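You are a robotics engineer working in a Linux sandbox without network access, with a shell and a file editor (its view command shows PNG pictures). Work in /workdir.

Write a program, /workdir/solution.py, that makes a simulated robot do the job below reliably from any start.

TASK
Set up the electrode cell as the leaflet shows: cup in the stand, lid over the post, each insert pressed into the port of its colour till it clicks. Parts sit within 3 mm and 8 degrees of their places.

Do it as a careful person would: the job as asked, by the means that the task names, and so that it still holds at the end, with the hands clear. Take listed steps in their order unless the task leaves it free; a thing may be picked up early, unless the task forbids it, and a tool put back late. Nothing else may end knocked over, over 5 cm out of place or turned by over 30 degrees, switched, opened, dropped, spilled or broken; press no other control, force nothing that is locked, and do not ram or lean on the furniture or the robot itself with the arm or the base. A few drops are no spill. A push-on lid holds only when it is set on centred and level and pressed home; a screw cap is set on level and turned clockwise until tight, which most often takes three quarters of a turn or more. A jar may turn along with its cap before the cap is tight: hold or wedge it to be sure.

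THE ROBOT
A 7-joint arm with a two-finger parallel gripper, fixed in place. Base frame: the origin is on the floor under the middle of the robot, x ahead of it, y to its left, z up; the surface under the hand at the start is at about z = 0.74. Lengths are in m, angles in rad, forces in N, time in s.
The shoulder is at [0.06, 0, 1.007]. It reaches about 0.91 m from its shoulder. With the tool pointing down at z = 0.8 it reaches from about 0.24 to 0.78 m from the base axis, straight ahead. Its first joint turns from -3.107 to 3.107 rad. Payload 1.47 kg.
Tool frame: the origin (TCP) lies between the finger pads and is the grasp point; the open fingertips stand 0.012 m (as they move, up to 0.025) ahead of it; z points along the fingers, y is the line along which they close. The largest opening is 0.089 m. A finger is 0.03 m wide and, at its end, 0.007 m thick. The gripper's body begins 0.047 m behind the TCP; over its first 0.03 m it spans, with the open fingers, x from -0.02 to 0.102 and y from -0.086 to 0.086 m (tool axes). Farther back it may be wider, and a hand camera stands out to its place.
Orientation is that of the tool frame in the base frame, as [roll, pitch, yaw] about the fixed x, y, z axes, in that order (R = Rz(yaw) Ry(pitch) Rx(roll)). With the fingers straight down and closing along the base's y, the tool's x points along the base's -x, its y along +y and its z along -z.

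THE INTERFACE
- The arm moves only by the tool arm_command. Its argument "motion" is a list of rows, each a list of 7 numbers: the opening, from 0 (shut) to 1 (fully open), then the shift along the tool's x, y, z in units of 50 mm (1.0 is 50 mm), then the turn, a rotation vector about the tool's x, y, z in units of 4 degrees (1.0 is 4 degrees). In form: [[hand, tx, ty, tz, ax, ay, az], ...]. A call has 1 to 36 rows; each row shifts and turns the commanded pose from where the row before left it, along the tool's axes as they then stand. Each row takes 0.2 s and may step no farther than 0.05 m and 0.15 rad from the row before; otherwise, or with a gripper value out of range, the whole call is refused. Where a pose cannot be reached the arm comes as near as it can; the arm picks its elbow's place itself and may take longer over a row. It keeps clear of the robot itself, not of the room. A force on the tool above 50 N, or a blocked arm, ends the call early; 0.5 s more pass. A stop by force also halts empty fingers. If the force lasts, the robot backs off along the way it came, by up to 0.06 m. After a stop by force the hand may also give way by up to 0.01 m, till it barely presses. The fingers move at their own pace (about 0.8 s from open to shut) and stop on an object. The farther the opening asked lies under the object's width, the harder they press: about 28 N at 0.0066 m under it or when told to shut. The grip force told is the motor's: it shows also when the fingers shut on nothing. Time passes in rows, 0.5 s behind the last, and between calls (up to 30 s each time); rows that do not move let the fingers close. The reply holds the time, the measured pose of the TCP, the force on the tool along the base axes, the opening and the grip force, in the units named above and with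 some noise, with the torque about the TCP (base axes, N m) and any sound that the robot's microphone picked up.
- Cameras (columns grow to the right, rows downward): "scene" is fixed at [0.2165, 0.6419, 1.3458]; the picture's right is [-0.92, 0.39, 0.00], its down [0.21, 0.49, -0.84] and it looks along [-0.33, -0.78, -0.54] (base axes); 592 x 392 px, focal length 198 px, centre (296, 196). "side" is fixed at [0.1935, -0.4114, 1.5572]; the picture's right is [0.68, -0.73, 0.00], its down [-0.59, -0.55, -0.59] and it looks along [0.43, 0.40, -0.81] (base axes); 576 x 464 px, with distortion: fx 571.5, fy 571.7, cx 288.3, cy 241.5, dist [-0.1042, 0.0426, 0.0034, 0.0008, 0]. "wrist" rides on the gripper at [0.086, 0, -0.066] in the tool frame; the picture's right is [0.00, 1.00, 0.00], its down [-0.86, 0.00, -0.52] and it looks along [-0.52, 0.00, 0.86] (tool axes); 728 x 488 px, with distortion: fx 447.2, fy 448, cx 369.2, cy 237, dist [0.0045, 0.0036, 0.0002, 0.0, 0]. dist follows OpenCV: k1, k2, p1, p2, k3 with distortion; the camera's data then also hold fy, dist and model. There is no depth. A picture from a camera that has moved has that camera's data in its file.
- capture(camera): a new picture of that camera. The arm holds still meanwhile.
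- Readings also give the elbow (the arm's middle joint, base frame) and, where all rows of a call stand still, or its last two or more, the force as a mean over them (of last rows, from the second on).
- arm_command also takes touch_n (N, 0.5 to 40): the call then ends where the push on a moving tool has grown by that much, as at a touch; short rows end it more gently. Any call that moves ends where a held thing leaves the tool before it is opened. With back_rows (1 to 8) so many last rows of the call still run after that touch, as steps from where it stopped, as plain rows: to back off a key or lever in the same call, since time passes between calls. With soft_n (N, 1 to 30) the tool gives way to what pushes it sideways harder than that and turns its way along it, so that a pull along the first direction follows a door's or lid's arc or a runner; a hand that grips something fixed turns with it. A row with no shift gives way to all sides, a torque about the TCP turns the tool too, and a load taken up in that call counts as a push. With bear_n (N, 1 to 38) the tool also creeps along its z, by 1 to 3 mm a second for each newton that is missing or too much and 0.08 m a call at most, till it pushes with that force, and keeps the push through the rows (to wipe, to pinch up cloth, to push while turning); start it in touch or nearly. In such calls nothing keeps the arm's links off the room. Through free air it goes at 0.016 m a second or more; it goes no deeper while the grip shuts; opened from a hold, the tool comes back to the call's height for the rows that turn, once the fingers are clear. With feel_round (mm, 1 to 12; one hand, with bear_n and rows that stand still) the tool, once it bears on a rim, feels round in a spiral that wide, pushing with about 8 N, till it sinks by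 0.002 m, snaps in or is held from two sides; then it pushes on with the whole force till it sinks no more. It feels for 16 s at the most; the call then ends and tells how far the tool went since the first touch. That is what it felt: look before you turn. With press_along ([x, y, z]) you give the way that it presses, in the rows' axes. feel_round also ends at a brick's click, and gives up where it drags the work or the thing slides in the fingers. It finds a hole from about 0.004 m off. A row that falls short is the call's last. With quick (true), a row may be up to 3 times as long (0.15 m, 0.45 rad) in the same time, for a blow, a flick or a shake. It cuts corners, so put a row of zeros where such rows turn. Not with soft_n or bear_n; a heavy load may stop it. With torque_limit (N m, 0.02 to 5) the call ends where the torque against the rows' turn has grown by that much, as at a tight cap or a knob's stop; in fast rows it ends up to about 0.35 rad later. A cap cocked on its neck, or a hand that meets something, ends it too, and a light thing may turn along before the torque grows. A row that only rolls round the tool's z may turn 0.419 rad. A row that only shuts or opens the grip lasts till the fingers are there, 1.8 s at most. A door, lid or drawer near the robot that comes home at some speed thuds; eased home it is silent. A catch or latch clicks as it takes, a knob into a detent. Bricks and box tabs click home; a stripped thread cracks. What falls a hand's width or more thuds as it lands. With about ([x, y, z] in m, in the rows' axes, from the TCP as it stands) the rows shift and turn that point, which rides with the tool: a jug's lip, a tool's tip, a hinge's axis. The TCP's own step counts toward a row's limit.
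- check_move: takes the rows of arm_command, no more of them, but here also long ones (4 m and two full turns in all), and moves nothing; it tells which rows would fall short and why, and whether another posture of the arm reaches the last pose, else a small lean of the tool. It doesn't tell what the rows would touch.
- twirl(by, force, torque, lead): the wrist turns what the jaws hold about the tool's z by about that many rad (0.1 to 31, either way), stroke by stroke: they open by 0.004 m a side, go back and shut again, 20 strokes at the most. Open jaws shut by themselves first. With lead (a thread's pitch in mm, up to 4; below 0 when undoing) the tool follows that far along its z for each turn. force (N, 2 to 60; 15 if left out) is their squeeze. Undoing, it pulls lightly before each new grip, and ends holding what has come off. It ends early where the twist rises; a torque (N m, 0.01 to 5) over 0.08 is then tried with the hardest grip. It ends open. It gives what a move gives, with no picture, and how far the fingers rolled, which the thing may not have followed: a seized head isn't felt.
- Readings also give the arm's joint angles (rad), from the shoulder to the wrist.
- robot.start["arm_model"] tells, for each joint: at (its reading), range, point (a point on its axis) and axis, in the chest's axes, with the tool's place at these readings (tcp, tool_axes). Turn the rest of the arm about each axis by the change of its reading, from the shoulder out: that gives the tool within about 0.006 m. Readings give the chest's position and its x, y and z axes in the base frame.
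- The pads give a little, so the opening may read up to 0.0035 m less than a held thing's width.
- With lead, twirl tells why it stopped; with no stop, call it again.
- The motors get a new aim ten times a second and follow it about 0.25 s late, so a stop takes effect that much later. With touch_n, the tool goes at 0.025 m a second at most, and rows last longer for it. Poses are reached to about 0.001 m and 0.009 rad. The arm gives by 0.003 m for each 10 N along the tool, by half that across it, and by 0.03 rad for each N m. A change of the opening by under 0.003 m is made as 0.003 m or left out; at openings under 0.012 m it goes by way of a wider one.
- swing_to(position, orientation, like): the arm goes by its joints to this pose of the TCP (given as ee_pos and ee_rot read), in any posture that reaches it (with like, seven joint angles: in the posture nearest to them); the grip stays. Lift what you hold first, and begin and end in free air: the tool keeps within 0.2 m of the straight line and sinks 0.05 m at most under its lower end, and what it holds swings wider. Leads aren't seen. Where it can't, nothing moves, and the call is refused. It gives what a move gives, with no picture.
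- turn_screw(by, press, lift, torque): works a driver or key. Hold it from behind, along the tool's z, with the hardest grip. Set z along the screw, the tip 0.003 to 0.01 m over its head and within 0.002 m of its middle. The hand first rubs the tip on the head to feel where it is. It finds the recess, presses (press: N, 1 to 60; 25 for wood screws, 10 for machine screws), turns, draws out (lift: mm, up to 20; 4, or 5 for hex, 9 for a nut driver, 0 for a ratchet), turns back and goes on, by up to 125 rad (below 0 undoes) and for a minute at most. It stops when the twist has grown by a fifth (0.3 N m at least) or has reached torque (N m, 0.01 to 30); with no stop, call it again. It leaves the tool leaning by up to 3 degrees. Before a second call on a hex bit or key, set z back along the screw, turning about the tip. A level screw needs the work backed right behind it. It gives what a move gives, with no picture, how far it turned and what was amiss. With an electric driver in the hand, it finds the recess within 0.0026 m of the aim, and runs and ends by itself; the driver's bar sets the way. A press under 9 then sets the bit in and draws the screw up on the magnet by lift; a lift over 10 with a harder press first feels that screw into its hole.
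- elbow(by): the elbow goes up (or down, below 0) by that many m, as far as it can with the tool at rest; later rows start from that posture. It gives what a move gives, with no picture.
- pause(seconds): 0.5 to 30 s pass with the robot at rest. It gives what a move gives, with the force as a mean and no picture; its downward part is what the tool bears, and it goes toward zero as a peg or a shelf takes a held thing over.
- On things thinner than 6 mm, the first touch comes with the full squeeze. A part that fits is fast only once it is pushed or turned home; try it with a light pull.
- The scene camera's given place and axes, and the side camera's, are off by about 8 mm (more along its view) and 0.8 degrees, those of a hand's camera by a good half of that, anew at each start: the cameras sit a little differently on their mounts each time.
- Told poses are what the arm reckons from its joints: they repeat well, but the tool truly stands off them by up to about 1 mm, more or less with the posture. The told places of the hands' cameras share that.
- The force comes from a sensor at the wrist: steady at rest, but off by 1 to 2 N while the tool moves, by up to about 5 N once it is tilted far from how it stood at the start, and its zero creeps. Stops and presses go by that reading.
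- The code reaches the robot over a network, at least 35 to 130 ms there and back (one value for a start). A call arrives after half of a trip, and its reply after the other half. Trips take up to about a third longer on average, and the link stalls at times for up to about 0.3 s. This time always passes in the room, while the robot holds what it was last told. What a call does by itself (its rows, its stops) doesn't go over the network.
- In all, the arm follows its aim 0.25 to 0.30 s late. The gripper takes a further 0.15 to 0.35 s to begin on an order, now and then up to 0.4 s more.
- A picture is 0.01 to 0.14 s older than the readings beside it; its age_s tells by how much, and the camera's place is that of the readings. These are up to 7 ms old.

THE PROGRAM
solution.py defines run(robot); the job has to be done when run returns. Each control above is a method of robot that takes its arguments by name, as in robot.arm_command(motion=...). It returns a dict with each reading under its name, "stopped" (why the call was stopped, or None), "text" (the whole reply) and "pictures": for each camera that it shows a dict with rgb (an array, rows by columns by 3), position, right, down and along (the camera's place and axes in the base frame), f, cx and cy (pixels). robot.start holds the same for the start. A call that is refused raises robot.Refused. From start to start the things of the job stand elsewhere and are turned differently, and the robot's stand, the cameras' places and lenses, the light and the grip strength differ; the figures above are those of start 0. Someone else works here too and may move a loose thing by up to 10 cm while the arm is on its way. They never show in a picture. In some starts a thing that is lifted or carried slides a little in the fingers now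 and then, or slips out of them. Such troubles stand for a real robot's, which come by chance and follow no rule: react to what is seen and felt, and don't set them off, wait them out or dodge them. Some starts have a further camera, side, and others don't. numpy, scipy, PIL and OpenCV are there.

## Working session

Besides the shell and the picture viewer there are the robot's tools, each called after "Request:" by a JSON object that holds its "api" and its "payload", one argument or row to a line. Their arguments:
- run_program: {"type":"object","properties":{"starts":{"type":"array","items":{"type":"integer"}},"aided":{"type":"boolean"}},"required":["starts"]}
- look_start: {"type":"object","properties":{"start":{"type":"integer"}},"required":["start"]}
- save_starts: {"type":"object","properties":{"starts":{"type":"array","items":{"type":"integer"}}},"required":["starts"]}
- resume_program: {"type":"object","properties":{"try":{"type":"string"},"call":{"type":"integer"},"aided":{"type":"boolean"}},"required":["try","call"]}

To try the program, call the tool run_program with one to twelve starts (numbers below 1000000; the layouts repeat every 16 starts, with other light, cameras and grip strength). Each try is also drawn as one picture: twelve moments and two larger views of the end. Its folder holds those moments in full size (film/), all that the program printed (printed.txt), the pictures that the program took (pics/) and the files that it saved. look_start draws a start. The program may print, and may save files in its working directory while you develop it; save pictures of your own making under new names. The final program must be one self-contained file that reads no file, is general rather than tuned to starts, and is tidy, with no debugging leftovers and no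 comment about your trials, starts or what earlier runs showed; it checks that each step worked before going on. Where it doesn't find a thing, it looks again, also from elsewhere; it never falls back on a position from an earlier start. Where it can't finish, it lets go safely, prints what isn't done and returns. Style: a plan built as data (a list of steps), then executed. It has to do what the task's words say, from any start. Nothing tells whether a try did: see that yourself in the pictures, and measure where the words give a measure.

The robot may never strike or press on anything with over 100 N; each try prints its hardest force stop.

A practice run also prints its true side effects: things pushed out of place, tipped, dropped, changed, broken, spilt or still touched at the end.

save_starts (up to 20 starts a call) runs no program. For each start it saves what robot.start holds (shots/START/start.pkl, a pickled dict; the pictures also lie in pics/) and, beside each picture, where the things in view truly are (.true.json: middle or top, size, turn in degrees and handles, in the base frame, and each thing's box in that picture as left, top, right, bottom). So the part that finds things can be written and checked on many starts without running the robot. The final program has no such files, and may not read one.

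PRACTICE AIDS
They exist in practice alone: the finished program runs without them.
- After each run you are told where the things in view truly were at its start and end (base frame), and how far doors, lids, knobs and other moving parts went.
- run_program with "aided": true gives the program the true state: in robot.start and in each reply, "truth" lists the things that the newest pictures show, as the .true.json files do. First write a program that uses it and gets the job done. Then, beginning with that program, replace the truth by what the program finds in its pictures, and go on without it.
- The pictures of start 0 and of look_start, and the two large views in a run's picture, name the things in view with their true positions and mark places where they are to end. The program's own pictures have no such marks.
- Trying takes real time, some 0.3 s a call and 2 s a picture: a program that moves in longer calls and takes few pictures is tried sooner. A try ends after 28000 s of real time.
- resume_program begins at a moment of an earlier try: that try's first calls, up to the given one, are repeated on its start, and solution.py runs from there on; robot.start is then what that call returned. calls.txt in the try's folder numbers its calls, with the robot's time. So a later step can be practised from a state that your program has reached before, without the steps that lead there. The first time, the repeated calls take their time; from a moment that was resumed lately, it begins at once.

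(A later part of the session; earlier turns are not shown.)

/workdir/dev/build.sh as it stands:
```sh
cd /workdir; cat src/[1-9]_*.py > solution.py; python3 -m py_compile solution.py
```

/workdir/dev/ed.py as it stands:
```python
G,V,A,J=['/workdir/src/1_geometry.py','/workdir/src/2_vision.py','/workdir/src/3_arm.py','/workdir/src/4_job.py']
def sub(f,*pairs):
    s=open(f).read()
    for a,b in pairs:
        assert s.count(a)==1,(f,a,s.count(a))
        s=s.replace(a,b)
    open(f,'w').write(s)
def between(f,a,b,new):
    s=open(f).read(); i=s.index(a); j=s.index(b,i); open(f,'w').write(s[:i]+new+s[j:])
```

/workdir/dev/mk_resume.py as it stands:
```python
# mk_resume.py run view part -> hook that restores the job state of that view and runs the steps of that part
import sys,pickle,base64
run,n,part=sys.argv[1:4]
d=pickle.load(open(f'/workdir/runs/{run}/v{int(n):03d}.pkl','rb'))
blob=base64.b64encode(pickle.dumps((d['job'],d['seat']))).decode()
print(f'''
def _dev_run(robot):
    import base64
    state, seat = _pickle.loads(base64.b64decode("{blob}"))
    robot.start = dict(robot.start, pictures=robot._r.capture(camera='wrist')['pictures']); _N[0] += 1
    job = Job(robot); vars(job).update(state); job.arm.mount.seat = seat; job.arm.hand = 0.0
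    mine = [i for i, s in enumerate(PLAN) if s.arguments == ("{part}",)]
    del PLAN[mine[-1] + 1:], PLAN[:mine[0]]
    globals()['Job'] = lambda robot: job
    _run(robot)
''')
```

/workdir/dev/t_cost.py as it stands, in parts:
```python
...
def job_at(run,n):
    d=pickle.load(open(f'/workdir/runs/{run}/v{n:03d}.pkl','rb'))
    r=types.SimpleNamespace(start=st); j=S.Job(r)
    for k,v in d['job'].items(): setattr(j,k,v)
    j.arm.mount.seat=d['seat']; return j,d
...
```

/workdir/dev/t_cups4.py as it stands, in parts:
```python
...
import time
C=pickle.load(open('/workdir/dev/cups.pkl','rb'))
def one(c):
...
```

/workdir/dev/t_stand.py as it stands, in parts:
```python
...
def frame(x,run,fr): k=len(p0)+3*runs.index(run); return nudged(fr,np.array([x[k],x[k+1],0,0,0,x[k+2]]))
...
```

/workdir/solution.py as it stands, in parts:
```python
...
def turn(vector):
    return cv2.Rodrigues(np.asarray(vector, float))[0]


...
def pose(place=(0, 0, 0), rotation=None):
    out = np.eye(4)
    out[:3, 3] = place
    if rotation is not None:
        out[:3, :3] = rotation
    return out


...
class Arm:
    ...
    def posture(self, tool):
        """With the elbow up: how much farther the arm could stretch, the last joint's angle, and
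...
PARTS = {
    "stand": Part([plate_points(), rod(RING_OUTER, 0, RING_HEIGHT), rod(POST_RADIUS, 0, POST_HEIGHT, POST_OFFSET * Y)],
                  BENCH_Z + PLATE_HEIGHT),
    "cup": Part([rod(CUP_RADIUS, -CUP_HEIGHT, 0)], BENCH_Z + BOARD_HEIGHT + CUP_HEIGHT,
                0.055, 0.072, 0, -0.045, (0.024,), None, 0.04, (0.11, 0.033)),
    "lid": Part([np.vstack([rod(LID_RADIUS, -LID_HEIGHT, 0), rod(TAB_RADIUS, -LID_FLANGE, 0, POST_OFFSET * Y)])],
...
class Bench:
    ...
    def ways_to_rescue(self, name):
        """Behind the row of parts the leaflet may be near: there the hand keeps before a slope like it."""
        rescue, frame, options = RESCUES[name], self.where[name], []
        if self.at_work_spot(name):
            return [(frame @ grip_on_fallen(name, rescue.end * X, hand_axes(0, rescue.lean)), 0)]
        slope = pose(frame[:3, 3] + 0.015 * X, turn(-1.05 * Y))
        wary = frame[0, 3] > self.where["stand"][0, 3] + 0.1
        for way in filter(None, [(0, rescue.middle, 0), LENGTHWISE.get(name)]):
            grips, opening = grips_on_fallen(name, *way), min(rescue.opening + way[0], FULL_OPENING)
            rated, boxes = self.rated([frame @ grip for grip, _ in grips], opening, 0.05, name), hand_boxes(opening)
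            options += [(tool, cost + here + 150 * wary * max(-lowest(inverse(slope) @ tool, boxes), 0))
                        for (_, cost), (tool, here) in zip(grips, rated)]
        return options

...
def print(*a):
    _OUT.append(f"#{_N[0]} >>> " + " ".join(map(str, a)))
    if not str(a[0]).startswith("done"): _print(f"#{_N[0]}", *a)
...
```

Request:
{"api": "run_program", "payload": {
  "starts": [362,363,364,365,366,367,368,369,370,371],
  "aided": true
}}

```text
start 362: the program ran to its end; ended at 266 s after 131 calls; force stops 0; side effects: none; picture: runs/038_start362/film.png
truly, at the start (base frame, m): cell stand middle [0.668, 0.139, 0.797], turned 67.0 degrees; glass cell cup middle [0.631, 0.46, 0.781], turned -134.0 degrees; cell lid middle [0.622, 0.308, 0.757], turned -3.0 degrees; port stopper middle [0.631, -0.134, 0.816], turned -85.0 degrees; gas inlet tube middle [0.628, -0.098, 0.803], turned -85.0 degrees; counter electrode middle [0.625, -0.062, 0.812], turned -85.0 degrees; reference electrode middle [0.621, -0.027, 0.819], turned -85.0 degrees; working electrode middle [0.618, 0.009, 0.827], turned -85.0 degrees; cell parts board middle [0.586, 0.354, 0.744], turned -90.0 degrees
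truly, at the end (base frame, m): cell stand middle [0.668, 0.139, 0.797], turned 67.0 degrees; glass cell cup middle [0.672, 0.137, 0.797], turned -60.0 degrees; cell lid middle [0.656, 0.325, 0.753], turned -47.0 degrees; port stopper middle [0.631, -0.134, 0.816], turned -85.0 degrees; gas inlet tube middle [0.628, -0.098, 0.803], turned -85.0 degrees; counter electrode middle [0.625, -0.062, 0.812], turned -85.0 degrees; reference electrode middle [0.621, -0.027, 0.819], turned -85.0 degrees; working electrode middle [0.618, 0.009, 0.827], turned -85.0 degrees; cell leaflet middle [0.867, 0.157, 0.873], turned -90.0 degrees; electrode holder middle [0.625, -0.062, 0.778], turned -85.0 degrees; cell parts board middle [0.586, 0.354, 0.744], turned -90.0 degrees; blue scrub top middle [0.847, -0.232, 0.788], its own corners (two of the hem, then the upper outer ends) [[0.753, -0.241, 0.747], [0.857, -0.213, 0.746], [0.766, -0.362, 0.756], [0.778, -0.173, 0.745]], the middle of its top edge [0.957, -0.265, 0.749], 12% lying open; laundry basket middle [0.855, -0.255, 0.785], turned -90.0 degrees
#49 cup in the stand: the hand was stopped on its way: DROP left the tool

start 363: the program ran to its end; ended at 1078 s after 503 calls; force stops 0; side effects: cell cup on the floor; picture: runs/038_start363/film.png
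truly, at the start (base frame, m): cell stand middle [0.641, 0.092, 0.797], turned -156.0 degrees; glass cell cup middle [0.59, 0.411, 0.783], turned -99.0 degrees; cell lid middle [0.537, 0.296, 0.753], turned 83.0 degrees; port stopper middle [0.598, -0.213, 0.816], turned -92.0 degrees; gas inlet tube middle [0.599, -0.177, 0.803], turned -92.0 degrees; counter electrode middle [0.6, -0.141, 0.812], turned -92.0 degrees; reference electrode middle [0.602, -0.105, 0.819], turned -92.0 degrees; working electrode middle [0.603, -0.069, 0.827], turned -92.0 degrees; electrode holder middle [0.6, -0.141, 0.778], turned -92.0 degrees
truly, at the end (base frame, m): cell stand middle [0.641, 0.092, 0.797], turned -156.0 degrees; glass cell cup middle [-0.937, 4.315, 0.028], turned -72.0 degrees; cell lid middle [0.537, 0.294, 0.753], turned 84.0 degrees; port stopper middle [0.598, -0.213, 0.816], turned -92.0 degrees; gas inlet tube middle [0.599, -0.177, 0.803], turned -92.0 degrees; counter electrode middle [0.6, -0.141, 0.812], turned -92.0 degrees; reference electrode middle [0.602, -0.105, 0.819], turned -92.0 degrees; working electrode middle [0.603, -0.069, 0.827], turned -92.0 degrees; electrode holder middle [0.6, -0.141, 0.778], turned -92.0 degrees
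#45 cup in the stand: the hand was stopped on its way: DROP left the tool
#98 cup in the stand: the cup was not found
#148 cup in the stand: the cup was not found
#201 cup in the stand: the cup was not found
#253 cup in the stand: the cup was not found
#303 cup in the stand: the cup was not found
#353 cup in the stand: the cup was not found
#402 cup in the stand: the cup was not found
#453 cup in the stand: the cup was not found
#503 cup in the stand: the cup was not found
#503 not done: cup in the stand

start 364: the program ran to its end; ended at 359 s after 165 calls; force stops 0; side effects: none; picture: runs/038_start364/film.png
truly, at the start (base frame, m): cell stand middle [0.739, 0.089, 0.797], turned -82.0 degrees; glass cell cup middle [0.718, 0.329, 0.783], turned 86.0 degrees; cell lid middle [0.724, 0.227, 0.757], turned -125.0 degrees; port stopper middle [0.704, -0.178, 0.816], turned -82.0 degrees; gas inlet tube middle [0.699, -0.142, 0.803], turned -82.0 degrees; counter electrode middle [0.693, -0.106, 0.812], turned -82.0 degrees; reference electrode middle [0.688, -0.071, 0.819], turned -82.0 degrees; working electrode middle [0.683, -0.035, 0.827], turned -82.0 degrees; cell parts board middle [0.749, 0.313, 0.744], turned -104.0 degrees
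truly, at the end (base frame, m): cell stand middle [0.739, 0.089, 0.797], turned -82.0 degrees; glass cell cup middle [0.734, 0.088, 0.797], turned 23.0 degrees; cell lid middle [0.721, 0.212, 0.754], turned -140.0 degrees; port stopper middle [0.704, -0.178, 0.816], turned -82.0 degrees; gas inlet tube middle [0.699, -0.142, 0.803], turned -82.0 degrees; counter electrode middle [0.693, -0.106, 0.812], turned -82.0 degrees; reference electrode middle [0.688, -0.071, 0.819], turned -82.0 degrees; working electrode middle [0.683, -0.035, 0.827], turned -82.0 degrees; electrode holder middle [0.693, -0.106, 0.778], turned -82.0 degrees; cell leaflet middle [0.972, 0.114, 0.873], turned -88.0 degrees; cell parts board middle [0.749, 0.313, 0.744], turned -104.0 degrees; blue scrub top middle [0.947, -0.282, 0.788], its own corners (two of the hem, then the upper outer ends) [[0.853, -0.291, 0.747], [0.957, -0.263, 0.746], [0.866, -0.412, 0.756], [0.878, -0.223, 0.745]], the middle of its top edge [1.057, -0.315, 0.749], 12% lying open
#46 cup in the stand: the hand was stopped on its way: DROP left the tool

start 365: the program ran to its end; ended at 322 s after 152 calls; force stops 0; side effects: none; picture: runs/038_start365/film.png
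truly, at the start (base frame, m): cell stand middle [0.531, 0.015, 0.797], turned -108.0 degrees; glass cell cup middle [0.623, 0.297, 0.78], turned 116.0 degrees; cell lid middle [0.557, 0.197, 0.757], turned 28.0 degrees; port stopper middle [0.567, -0.327, 0.816], turned -73.0 degrees; gas inlet tube middle [0.556, -0.292, 0.803], turned -73.0 degrees; counter electrode middle [0.545, -0.258, 0.812], turned -73.0 degrees; reference electrode middle [0.535, -0.224, 0.819], turned -73.0 degrees; working electrode middle [0.524, -0.189, 0.827], turned -73.0 degrees; electrode holder middle [0.545, -0.258, 0.778], turned -73.0 degrees; cell parts board middle [0.535, 0.217, 0.744], turned -100.0 degrees; cell leaflet middle [0.789, -0.003, 0.873], turned -82.0 degrees
truly, at the end (base frame, m): cell stand middle [0.531, 0.015, 0.797], turned -108.0 degrees; glass cell cup middle [0.526, 0.015, 0.797], turned 178.0 degrees; cell lid middle [0.557, 0.197, 0.757], turned 28.0 degrees; port stopper middle [0.567, -0.327, 0.816], turned -73.0 degrees; gas inlet tube middle [0.556, -0.292, 0.803], turned -73.0 degrees; counter electrode middle [0.545, -0.258, 0.812], turned -73.0 degrees; reference electrode middle [0.535, -0.224, 0.819], turned -73.0 degrees; working electrode middle [0.524, -0.189, 0.827], turned -73.0 degrees; cell parts board middle [0.535, 0.217, 0.744], turned -100.0 degrees; cell leaflet middle [0.789, -0.003, 0.873], turned -82.0 degrees; electrode holder middle [0.545, -0.258, 0.778], turned -73.0 degrees
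#44 cup in the stand: the hand was stopped on its way: stopped in row 5: the held thing left the tool; the commanded pose is now the measured one
#62 cup in the stand: the hand was stopped on its way: DROP left the tool
#79 cup in the stand: the hand was stopped on its way: stopped in row 6: the held thing left the tool; the commanded pose is now the measured one

start 366: the program ran to its end; ended at 240 s after 118 calls; force stops 0; side effects: none; picture: runs/038_start366/film.png
truly, at the start (base frame, m): cell stand middle [0.691, 0.036, 0.797], turned -144.0 degrees; glass cell cup middle [0.779, 0.202, 0.781], turned -5.0 degrees; cell lid middle [0.646, 0.194, 0.755], turned -171.0 degrees; port stopper middle [0.699, -0.259, 0.816], turned -105.0 degrees; gas inlet tube middle [0.708, -0.224, 0.803], turned -105.0 degrees; counter electrode middle [0.718, -0.189, 0.812], turned -105.0 degrees; reference electrode middle [0.727, -0.155, 0.819], turned -105.0 degrees; working electrode middle [0.737, -0.12, 0.827], turned -105.0 degrees; electrode holder middle [0.718, -0.189, 0.778], turned -105.0 degrees
truly, at the end (base frame, m): cell stand middle [0.691, 0.036, 0.797], turned -144.0 degrees; glass cell cup middle [0.688, 0.04, 0.797], turned 95.0 degrees; cell lid middle [0.646, 0.194, 0.755], turned -171.0 degrees; port stopper middle [0.699, -0.259, 0.816], turned -105.0 degrees; gas inlet tube middle [0.708, -0.224, 0.803], turned -105.0 degrees; counter electrode middle [0.718, -0.189, 0.812], turned -105.0 degrees; reference electrode middle [0.727, -0.155, 0.819], turned -105.0 degrees; working electrode middle [0.737, -0.12, 0.827], turned -105.0 degrees; cell parts board middle [0.716, 0.24, 0.744], turned -96.0 degrees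; electrode holder middle [0.718, -0.189, 0.778], turned -105.0 degrees; cell leaflet middle [0.963, 0.109, 0.873], turned -92.0 degrees
#46 cup in the stand: the hand was stopped on its way: DROP left the tool

start 367: the program ran to its end; ended at 160 s after 100 calls; force stops 0; side effects: none; picture: runs/038_start367/film.png
truly, at the start (base frame, m): cell stand middle [0.651, 0.041, 0.797], turned -2.0 degrees; glass cell cup middle [0.659, 0.327, 0.783], turned 14.0 degrees; cell lid middle [0.654, 0.231, 0.757], turned 165.0 degrees; port stopper middle [0.66, -0.281, 0.816], turned -84.0 degrees; gas inlet tube middle [0.656, -0.245, 0.803], turned -84.0 degrees; counter electrode middle [0.652, -0.209, 0.812], turned -84.0 degrees; reference electrode middle [0.649, -0.173, 0.819], turned -84.0 degrees; working electrode middle [0.645, -0.137, 0.827], turned -84.0 degrees; cell parts board middle [0.674, 0.275, 0.744], turned -106.0 degrees
truly, at the end (base frame, m): cell stand middle [0.651, 0.041, 0.797], turned -2.0 degrees; glass cell cup middle [0.652, 0.035, 0.797], turned 67.0 degrees; cell lid middle [0.654, 0.229, 0.757], turned 164.0 degrees; port stopper middle [0.66, -0.281, 0.816], turned -84.0 degrees; gas inlet tube middle [0.656, -0.245, 0.803], turned -84.0 degrees; counter electrode middle [0.652, -0.209, 0.812], turned -84.0 degrees; reference electrode middle [0.649, -0.173, 0.819], turned -84.0 degrees; working electrode middle [0.645, -0.137, 0.827], turned -84.0 degrees; cell leaflet middle [0.892, 0.071, 0.873], turned -95.0 degrees; electrode holder middle [0.652, -0.209, 0.778], turned -84.0 degrees; cell parts board middle [0.674, 0.275, 0.744], turned -106.0 degrees
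#70 cup in the stand: the hand was stopped on its way: DROP left the tool

start 368: the program ran to its end; ended at 274 s after 132 calls; force stops 0; side effects: none; picture: runs/038_start368/film.png
truly, at the start (base frame, m): cell stand middle [0.562, -0.027, 0.797], turned 176.0 degrees; glass cell cup middle [0.573, 0.269, 0.783], turned 103.0 degrees; cell lid middle [0.598, 0.128, 0.757], turned -105.0 degrees; port stopper middle [0.583, -0.34, 0.816], turned -98.0 degrees; gas inlet tube middle [0.588, -0.304, 0.803], turned -98.0 degrees; counter electrode middle [0.593, -0.269, 0.812], turned -98.0 degrees; reference electrode middle [0.598, -0.233, 0.819], turned -98.0 degrees; working electrode middle [0.602, -0.197, 0.827], turned -98.0 degrees; electrode holder middle [0.593, -0.269, 0.778], turned -98.0 degrees; cell leaflet middle [0.808, 0.031, 0.873], turned -90.0 degrees; cell parts board middle [0.61, 0.218, 0.744], turned -79.0 degrees
truly, at the end (base frame, m): cell stand middle [0.562, -0.027, 0.797], turned 176.0 degrees; glass cell cup middle [0.562, -0.022, 0.797], turned -157.0 degrees; cell lid middle [0.595, 0.121, 0.757], turned -110.0 degrees; port stopper middle [0.583, -0.34, 0.816], turned -98.0 degrees; gas inlet tube middle [0.588, -0.304, 0.803], turned -98.0 degrees; counter electrode middle [0.593, -0.269, 0.812], turned -98.0 degrees; reference electrode middle [0.598, -0.233, 0.819], turned -98.0 degrees; working electrode middle [0.602, -0.197, 0.827], turned -98.0 degrees; cell leaflet middle [0.808, 0.031, 0.873], turned -90.0 degrees; electrode holder middle [0.593, -0.269, 0.778], turned -98.0 degrees; cell parts board middle [0.61, 0.218, 0.744], turned -79.0 degrees
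#50 cup in the stand: the hand was stopped on its way: DROP left the tool

start 369: the program ran to its end; ended at 499 s after 223 calls; force stops 0; side effects: none; picture: runs/038_start369/film.png
truly, at the start (base frame, m): cell stand middle [0.611, 0.097, 0.797], turned -114.0 degrees; glass cell cup middle [0.516, 0.414, 0.781], turned -31.0 degrees; cell lid middle [0.521, 0.249, 0.757], turned -29.0 degrees; port stopper middle [0.579, -0.233, 0.816], turned -96.0 degrees; gas inlet tube middle [0.583, -0.197, 0.803], turned -96.0 degrees; counter electrode middle [0.587, -0.162, 0.812], turned -96.0 degrees; reference electrode middle [0.591, -0.126, 0.819], turned -96.0 degrees; working electrode middle [0.595, -0.09, 0.827], turned -96.0 degrees; electrode holder middle [0.587, -0.162, 0.778], turned -96.0 degrees; cell leaflet middle [0.816, 0.146, 0.873], turned -89.0 degrees; cell parts board middle [0.544, 0.31, 0.744], turned -73.0 degrees
truly, at the end (base frame, m): cell stand middle [0.611, 0.097, 0.797], turned -114.0 degrees; glass cell cup middle [0.606, 0.1, 0.797], turned -173.0 degrees; cell lid middle [0.521, 0.249, 0.757], turned -29.0 degrees; port stopper middle [0.579, -0.233, 0.816], turned -96.0 degrees; gas inlet tube middle [0.583, -0.197, 0.803], turned -96.0 degrees; counter electrode middle [0.587, -0.162, 0.812], turned -96.0 degrees; reference electrode middle [0.591, -0.126, 0.819], turned -96.0 degrees; working electrode middle [0.595, -0.09, 0.827], turned -96.0 degrees; cell leaflet middle [0.819, 0.146, 0.873], turned -90.0 degrees; cell parts board middle [0.544, 0.31, 0.744], turned -73.0 degrees; electrode holder middle [0.587, -0.162, 0.778], turned -96.0 degrees; blue scrub top middle [0.797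, -0.282, 0.788], its own corners (two of the hem, then the upper outer ends) [[0.703, -0.291, 0.747], [0.807, -0.263, 0.746], [0.716, -0.412, 0.756], [0.728, -0.223, 0.745]], the middle of its top edge [0.907, -0.315, 0.749], 12% lying open
#48 cup in the stand: the hand was stopped on its way: DROP left the tool
#71 cup in the stand: the hand met something on its way to the cup
#79 cup in the stand: the hand met something on its way to the cup
#88 cup in the stand: the hand met something on its way to the cup
#96 cup in the stand: the hand met something on its way to the cup
#104 cup in the stand: the hand met something on its way to the cup
#114 cup in the stand: the hand met something on its way to the cup
#123 cup in the stand: the hand met something on its way to the cup

start 370: the program ran to its end; ended at 284 s after 143 calls; force stops 0; side effects: none; picture: runs/038_start370/film.png
truly, at the start (base frame, m): cell stand middle [0.561, 0.141, 0.797], turned 9.0 degrees; glass cell cup middle [0.585, 0.444, 0.783], turned 18.0 degrees; cell lid middle [0.618, 0.287, 0.757], turned -86.0 degrees; port stopper middle [0.568, -0.184, 0.816], turned -75.0 degrees; gas inlet tube middle [0.559, -0.149, 0.803], turned -75.0 degrees; counter electrode middle [0.55, -0.115, 0.812], turned -75.0 degrees; reference electrode middle [0.541, -0.08, 0.819], turned -75.0 degrees; working electrode middle [0.532, -0.045, 0.827], turned -75.0 degrees; electrode holder middle [0.55, -0.115, 0.778], turned -75.0 degrees
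truly, at the end (base frame, m): cell stand middle [0.561, 0.141, 0.797], turned 9.0 degrees; glass cell cup middle [0.561, 0.136, 0.797], turned -141.0 degrees; cell lid middle [0.618, 0.287, 0.757], turned -86.0 degrees; port stopper middle [0.568, -0.184, 0.816], turned -75.0 degrees; gas inlet tube middle [0.559, -0.149, 0.803], turned -75.0 degrees; counter electrode middle [0.55, -0.115, 0.812], turned -75.0 degrees; reference electrode middle [0.541, -0.08, 0.819], turned -75.0 degrees; working electrode middle [0.532, -0.045, 0.827], turned -75.0 degrees; electrode holder middle [0.55, -0.115, 0.778], turned -75.0 degrees; cell leaflet middle [0.817, 0.213, 0.873], turned -97.0 degrees; cell parts board middle [0.56, 0.359, 0.744], turned -88.0 degrees
#46 cup in the stand: the hand was stopped on its way: DROP left the tool

start 371: the program ran to its end; ended at 273 s after 133 calls; force stops 0; side effects: none; picture: runs/038_start371/film.png
truly, at the start (base frame, m): cell stand middle [0.707, -0.06, 0.797], turned 36.0 degrees; glass cell cup middle [0.707, 0.201, 0.783], turned -11.0 degrees; cell lid middle [0.6, 0.236, 0.755], turned 72.0 degrees; port stopper middle [0.645, -0.363, 0.816], turned -82.0 degrees; gas inlet tube middle [0.64, -0.328, 0.803], turned -82.0 degrees; counter electrode middle [0.635, -0.292, 0.812], turned -82.0 degrees; reference electrode middle [0.63, -0.256, 0.819], turned -82.0 degrees; working electrode middle [0.625, -0.221, 0.827], turned -82.0 degrees
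truly, at the end (base frame, m): cell stand middle [0.707, -0.06, 0.797], turned 36.0 degrees; glass cell cup middle [0.709, -0.065, 0.797], turned -64.0 degrees; cell lid middle [0.6, 0.236, 0.755], turned 72.0 degrees; port stopper middle [0.645, -0.363, 0.816], turned -82.0 degrees; gas inlet tube middle [0.64, -0.328, 0.803], turned -82.0 degrees; counter electrode middle [0.635, -0.292, 0.812], turned -82.0 degrees; reference electrode middle [0.63, -0.256, 0.819], turned -82.0 degrees; working electrode middle [0.625, -0.221, 0.827], turned -82.0 degrees; cell leaflet middle [0.912, -0.002, 0.873], turned -91.0 degrees; electrode holder middle [0.635, -0.292, 0.778], turned -82.0 degrees; cell parts board middle [0.659, 0.17, 0.744], turned -96.0 degrees; blue scrub top middle [0.897, -0.432, 0.788], its own corners (two of the hem, then the upper outer ends) [[0.803, -0.441, 0.747], [0.907, -0.413, 0.746], [0.816, -0.562, 0.756], [0.828, -0.373, 0.745]], the middle of its top edge [1.007, -0.465, 0.749], 12% lying open
#46 cup in the stand: the hand was stopped on its way: DROP left the tool
```

```bash
cd /workdir; awk 'NR>60' runs/038_start369/notes.txt | grep "approach \['cup\|>>>\|touch_n=4\|load" | cut -c1-200 | head -42; cat dev/after2.py | head -20
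```

```text
#40 approach ['cup'] (0.31 0.52 -1.62) 0.127 [513.0 424.2 813.0] h-165.1 z[0.083 -0.268] (0.07 0.71 1.03) 0.000
  .42 t71.6 arm_c 15 ['touch_n=4'] p[0.5131, 0.4249, 0.8134] F[-0.19, -0.1, -0.06] w0.072 g0.0 j7 0.548 
#44 load cup 0.820
#48 >>> cup in the stand: the hand was stopped on its way: DROP left the tool
#68 approach ['cup'] (0.92 0.39 -0.005) 0.236 [692.9 189.6 775.8] h-84.3 z[0.000 -0.000] (0.06 -1.38 0.97) 0.007
  .70 t137.4 arm_c 15 ['touch_n=4'] p[0.6931, 0.1889, 0.8022] F[-0.5, 0.0, 0.0] w0.0801 g0.1 j7 -1.531 {'stopped in row 8': 'the force on the tool changed by as much as was asked; the commanded p'}
#71 >>> cup in the stand: the hand met something on its way to the cup
#76 approach ['cup'] (1.53 -0.35 0.54) 1.658 [694.4 189.1 776.0] h97.4 z[0.000 -0.001] (0.06 1.73 0.97) 0.063
  .78 t158.8 arm_c 15 ['touch_n=4'] p[0.695, 0.1889, 0.8037] F[-0.7, 0.0, 0.1] w0.0801 g0.0 j7 1.407 {'stopped in row 8': 'the force on the tool changed by as much as was asked; the commanded p'}
#79 >>> cup in the stand: the hand met something on its way to the cup
#84 approach ['cup'] (0.75 1.68 -0.25) 0.269 [695.1 190.4 772.7] h-172.5 z[0.000 -0.002] (0.06 0.16 0.97) 1.326
  .87 t179.5 arm_c 15 ['touch_n=4'] p[0.6957, 0.1898, 0.8054] F[-0.3, 0.0, -0.2] w0.0889 g0.0 j7 -0.058 {'stopped in row 7': 'the force on the tool changed by as much as was asked; the commanded p'}
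#88 >>> cup in the stand: the hand met something on its way to the cup
#93 approach ['cup'] (0.18 -1.11 -0.58) 1.353 [695.1 190.1 780.5] h96.5 z[0.064 -0.558] (0.020 2.15 1.12) 2.722
  .95 t200.1 arm_c 15 ['touch_n=4'] p[0.6952, 0.1906, 0.803] F[-0.6, -0.1, 0.7] w0.0801 g0.0 j7 1.758 {'stopped in row 10': 'the force on the tool changed by as much as was asked; the commanded p'}
#96 >>> cup in the stand: the hand met something on its way to the cup
#101 approach ['cup'] (-0.57 0.39 -1.09) 0.328 [694.5 193.0 780.2] h-83.7 z[-0.048 0.432] (0.07 -1.88 0.93) 3.064
  .103 t221.2 arm_c 15 ['touch_n=4'] p[0.6952, 0.1929, 0.8029] F[-0.8, -0.4, 0.6] w0.0801 g0.1 j7 -1.866 {'stopped in row 10': 'the force on the tool changed by as much as was asked; the commanded p'}
#104 >>> cup in the stand: the hand met something on its way to the cup
#111 approach ['cup'] (-0.68 -1.13 -0.17) 1.308 [694.3 192.8 779.5] h97.4 z[-0.037 0.287] (0.07 1.41 0.94) 3.923
  .113 t246.3 arm_c 15 ['touch_n=4'] p[0.6951, 0.1922, 0.8004] F[-0.7, 0.1, 0.6] w0.0801 g0.2 j7 1.248 {'stopped in row 10': 'the force on the tool changed by as much as was asked; the commanded p'}
#114 >>> cup in the stand: the hand met something on its way to the cup
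#120 approach ['cup'] (-0.26 0.49 -1.29) 1.509 [695.1 186.2 779.0] h-83.6 z[0.033 -0.294] (0.045 -1.13 1.03) 4.114
  .122 t270.0 arm_c 15 ['touch_n=4'] p[0.6952, 0.1863, 0.8] F[-0.1, 0.2, 0.3] w0.0801 g0.1 j7 -1.295 {'stopped in row 9': 'the force on the tool changed by as much as was asked; the commanded p'}
#123 >>> cup in the stand: the hand met something on its way to the cup
#128 approach ['cup'] (-0.60 -0.18 0.43) 0.254 [696.6 190.1 777.5] h-173.5 z[0.561 0.062] (0.14 -0.86 0.21) 4.348
  .131 t293.2 arm_c 15 ['touch_n=4'] p[0.6969, 0.19, 0.7773] F[0.1, -0.3, -0.12] w0.0889 g0.0 j7 -0.016 
#133 load cup 0.960
#153 approach ['cup'] (24.15 -135.41 -225.00) 74.899 [341.8 256.6 772.8] h-140.0 z[0.000 -0.000] (0.34 0.040 0.46) 0.000
#156 approach ['cup'] (0.58 -0.68 2.10) 0.266 [342.2 256.6 774.8] h-140.0 z[0.000 0.000] (0.34 0.040 0.47) 0.000
  .158 t360.1 arm_c 15 ['touch_n=4'] p[0.3424, 0.2573, 0.7754] F[-0.11, -0.09, -0.06] w0.0796 g0.1 j7 -0.278 
#160 load cup 0.670
#177 approach ['cup'] (22.23 41.05 -244.60) 98.557 [363.1 280.3 778.8] h130.6 z[-0.227 0.263] (0.29 0.88 0.54) 0
#180 approach ['cup'] (-0.47 0.15 0.90) 0.268 [363.1 280.3 778.8] h130.6 z[-0.227 0.263] (0.29 0.88 0.54) 0
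  .182 t418.9 arm_c 15 ['touch_n=4'] p[0.3629, 0.281, 0.7783] F[-0.13, -0.28, 0.19] w0.0796 g0.0 j7 0.763 
#184 load cup 0.890
#200 approach ['cup'] (0.10 0.46 -1.82) 0.284 [374.9 269.1 809.2] h-120.0 z[0.001 0.000] (0.31 -0.34 0.60) 0.000
  .202 t467.3 arm_c 15 ['touch_n=4'] p[0.3751, 0.2689, 0.8103] F[-0.09, 0.03, 0.01] w0.0715 g0.0 j7 0.23 
#204 load cup 0.600
#223 >>> done: cup in the stand
import sys,re,glob,pickle,cv2,numpy as np
# after2.py run:call ... -> crops round the lost part
ims=[]
for a in sys.argv[1:]:
    run,n=a.split(':'); d=pickle.load(open(f'/workdir/runs/{run}/v{int(n):03d}.pkl','rb')); im=cv2.imdecode(d['rgb'],1)[:,:,::-1].copy()
    cv2.putText(im,a[-12:],(5,22),0,.7,(0,0,255),2); ims.append(cv2.resize(im,None,fx=.7,fy=.7,interpolation=cv2.INTER_AREA))
    lost=list(d['job']['fell']); NAME={'black':'port stopper','yellow':'gas inlet tube','red':'counter electrode','blue':'reference electrode','green':'working electrode','lid':'cell lid','cup':'glass cell cup'}
    print(a,[(t['centre'],t['tilt'],t['yaw']) for t in d['truth'] or [] if t['name'] in [NAME[l] for l in lost]])
while len(ims)%3: ims.append(np.zeros_like(ims[0]))
cv2.imwrite('/tmp/a.png',np.vstack([np.hstack(ims[i:i+3]) for i in range(0,len(ims),3)]))
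```

```bash
cd /workdir; ls runs/038_start369/v0[5-9]*.pkl | xargs -n1 basename | tr '\n' ' '; python3 dev/after2.py 038_start369:52 038_start369:68 038_start369:76 038_start369:84 038_start369:93 038_start369:128
```

```text
v052.pkl v055.pkl v058.pkl v061.pkl v064.pkl v068.pkl v076.pkl v084.pkl v093.pkl 038_start369:52 [([0.694, 0.188, 0.768], 90, 6.0)]
038_start369:68 [([0.694, 0.188, 0.768], 90, 6.0)]
038_start369:76 [([0.694, 0.188, 0.768], 90, 6.0)]
038_start369:84 [([0.694, 0.188, 0.768], 90, 6.0)]
038_start369:93 [([0.694, 0.188, 0.768], 90, 6.0)]
038_start369:128 [([0.694, 0.188, 0.768], 90, 6.0)]
```

View /tmp/a.png

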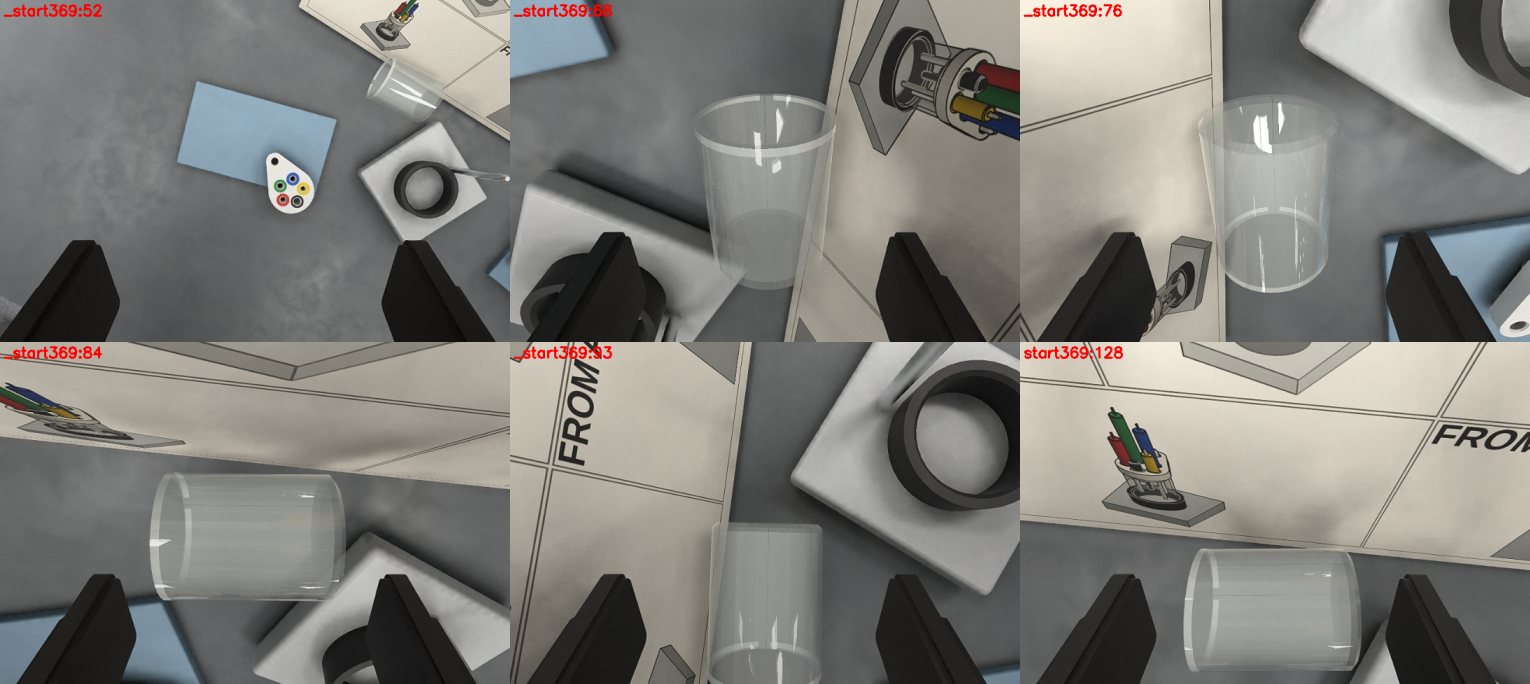

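```bash
cd /workdir; cat > /tmp/e.py <<'EOF'
import sys; sys.path.insert(0,'/workdir/dev')
from ed import *
sub(J,('''        slope = pose(frame[:3, 3] + 0.015 * X, turn(-1.05 * Y))
        wary = frame[0, 3] > self.where["stand"][0, 3] + 0.1
''','''        slope = pose(frame[:3, 3] + (PARTS[name].width / 2 + 0.008) * X, turn(-1.05 * Y))
        wary = slope[0, 3] > self.where["stand"][0, 3] + 0.11
'''))
EOF
python3 /tmp/e.py; sh dev/build.sh; cd dev; cat > t_tmp.py <<'EOF'
from t_cost import *
j,d=job_at('038_start369',68)
o=sorted(j.ways_to_rescue('cup'),key=lambda o:o[1])
for t,c in o[:6]: print(round(c,1),t[:3,3].round(3),t[:3,2].round(2),t[:3,1].round(2),np.round(j.arm.posture(t),3))
EOF
python3 t_tmp.py; cd ..; python3 dev/mk_resume.py 038_start369 52 cup >> solution.py
```

```text
2.1 [0.689 0.189 0.783] [ 0.24  0.02 -0.97] [0.97 0.1  0.24] [ 0.124 -1.285  0.543]
2.2 [0.688 0.189 0.785] [ 0.25 -0.13 -0.96] [0.97 0.1  0.24] [ 0.113 -1.021  0.643]
2.2 [0.688 0.198 0.783] [ 0.24  0.02 -0.97] [0.97 0.1  0.24] [ 0.122 -1.266  0.549]
2.4 [0.69 0.19 0.78] [ 0.12  0.01 -0.99] [0.99 0.1  0.12] [ 0.095 -1.346  0.748]
2.5 [0.688 0.19  0.785] [ 0.22  0.17 -0.96] [0.97 0.1  0.24] [ 0.128 -1.621  0.512]
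2.5 [0.69  0.189 0.782] [ 0.13 -0.14 -0.98] [0.99 0.1  0.12] [ 0.086 -1.15   0.831]
```

Request:
{"api": "resume_program", "payload": {
  "try": "038_start369",
  "call": 48,
  "aided": true
}}

```text
start 369: the program ran to its end; ended at 302 s after 100 calls; force stops 0; side effects: none; picture: runs/039_start369/film.png
truly, at the start (base frame, m): cell stand middle [0.611, 0.097, 0.797], turned -114.0 degrees; glass cell cup middle [0.516, 0.414, 0.781], turned -31.0 degrees; cell lid middle [0.521, 0.249, 0.757], turned -29.0 degrees; port stopper middle [0.579, -0.233, 0.816], turned -96.0 degrees; gas inlet tube middle [0.583, -0.197, 0.803], turned -96.0 degrees; counter electrode middle [0.587, -0.162, 0.812], turned -96.0 degrees; reference electrode middle [0.591, -0.126, 0.819], turned -96.0 degrees; working electrode middle [0.595, -0.09, 0.827], turned -96.0 degrees; electrode holder middle [0.587, -0.162, 0.778], turned -96.0 degrees; cell leaflet middle [0.816, 0.146, 0.873], turned -89.0 degrees; cell parts board middle [0.544, 0.31, 0.744], turned -73.0 degrees
truly, at the end (base frame, m): cell stand middle [0.611, 0.097, 0.797], turned -114.0 degrees; glass cell cup middle [0.605, 0.099, 0.797], turned -119.0 degrees; cell lid middle [0.521, 0.249, 0.757], turned -29.0 degrees; port stopper middle [0.579, -0.233, 0.816], turned -96.0 degrees; gas inlet tube middle [0.583, -0.197, 0.803], turned -96.0 degrees; counter electrode middle [0.587, -0.162, 0.812], turned -96.0 degrees; reference electrode middle [0.591, -0.126, 0.819], turned -96.0 degrees; working electrode middle [0.595, -0.09, 0.827], turned -96.0 degrees; cell leaflet middle [0.816, 0.146, 0.873], turned -89.0 degrees; cell parts board middle [0.544, 0.31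, 0.744], turned -73.0 degrees; electrode holder middle [0.587, -0.162, 0.778], turned -96.0 degrees; blue scrub top middle [0.797, -0.282, 0.788], its own corners (two of the hem, then the upper outer ends) [[0.703, -0.291, 0.747], [0.807, -0.263, 0.746], [0.716, -0.412, 0.756], [0.728, -0.223, 0.745]], the middle of its top edge [0.907, -0.315, 0.749], 12% lying open
#69 cup in the stand: the hand was stopped on its way: stopped in row 5: the held thing left the tool; the commanded pose is now the measured one
```

```bash
cd /workdir; cp -r src old/src_039; python3 dev/clean.py; grep -n "note(\|pickle\|open(\|truth" solution.py; python3 -c "import solution"; cp solution.py old/solution_040.py
```

```text
unused ['run']
unused local cup_outline {'_eye'}
undefined []
1734 lines
```

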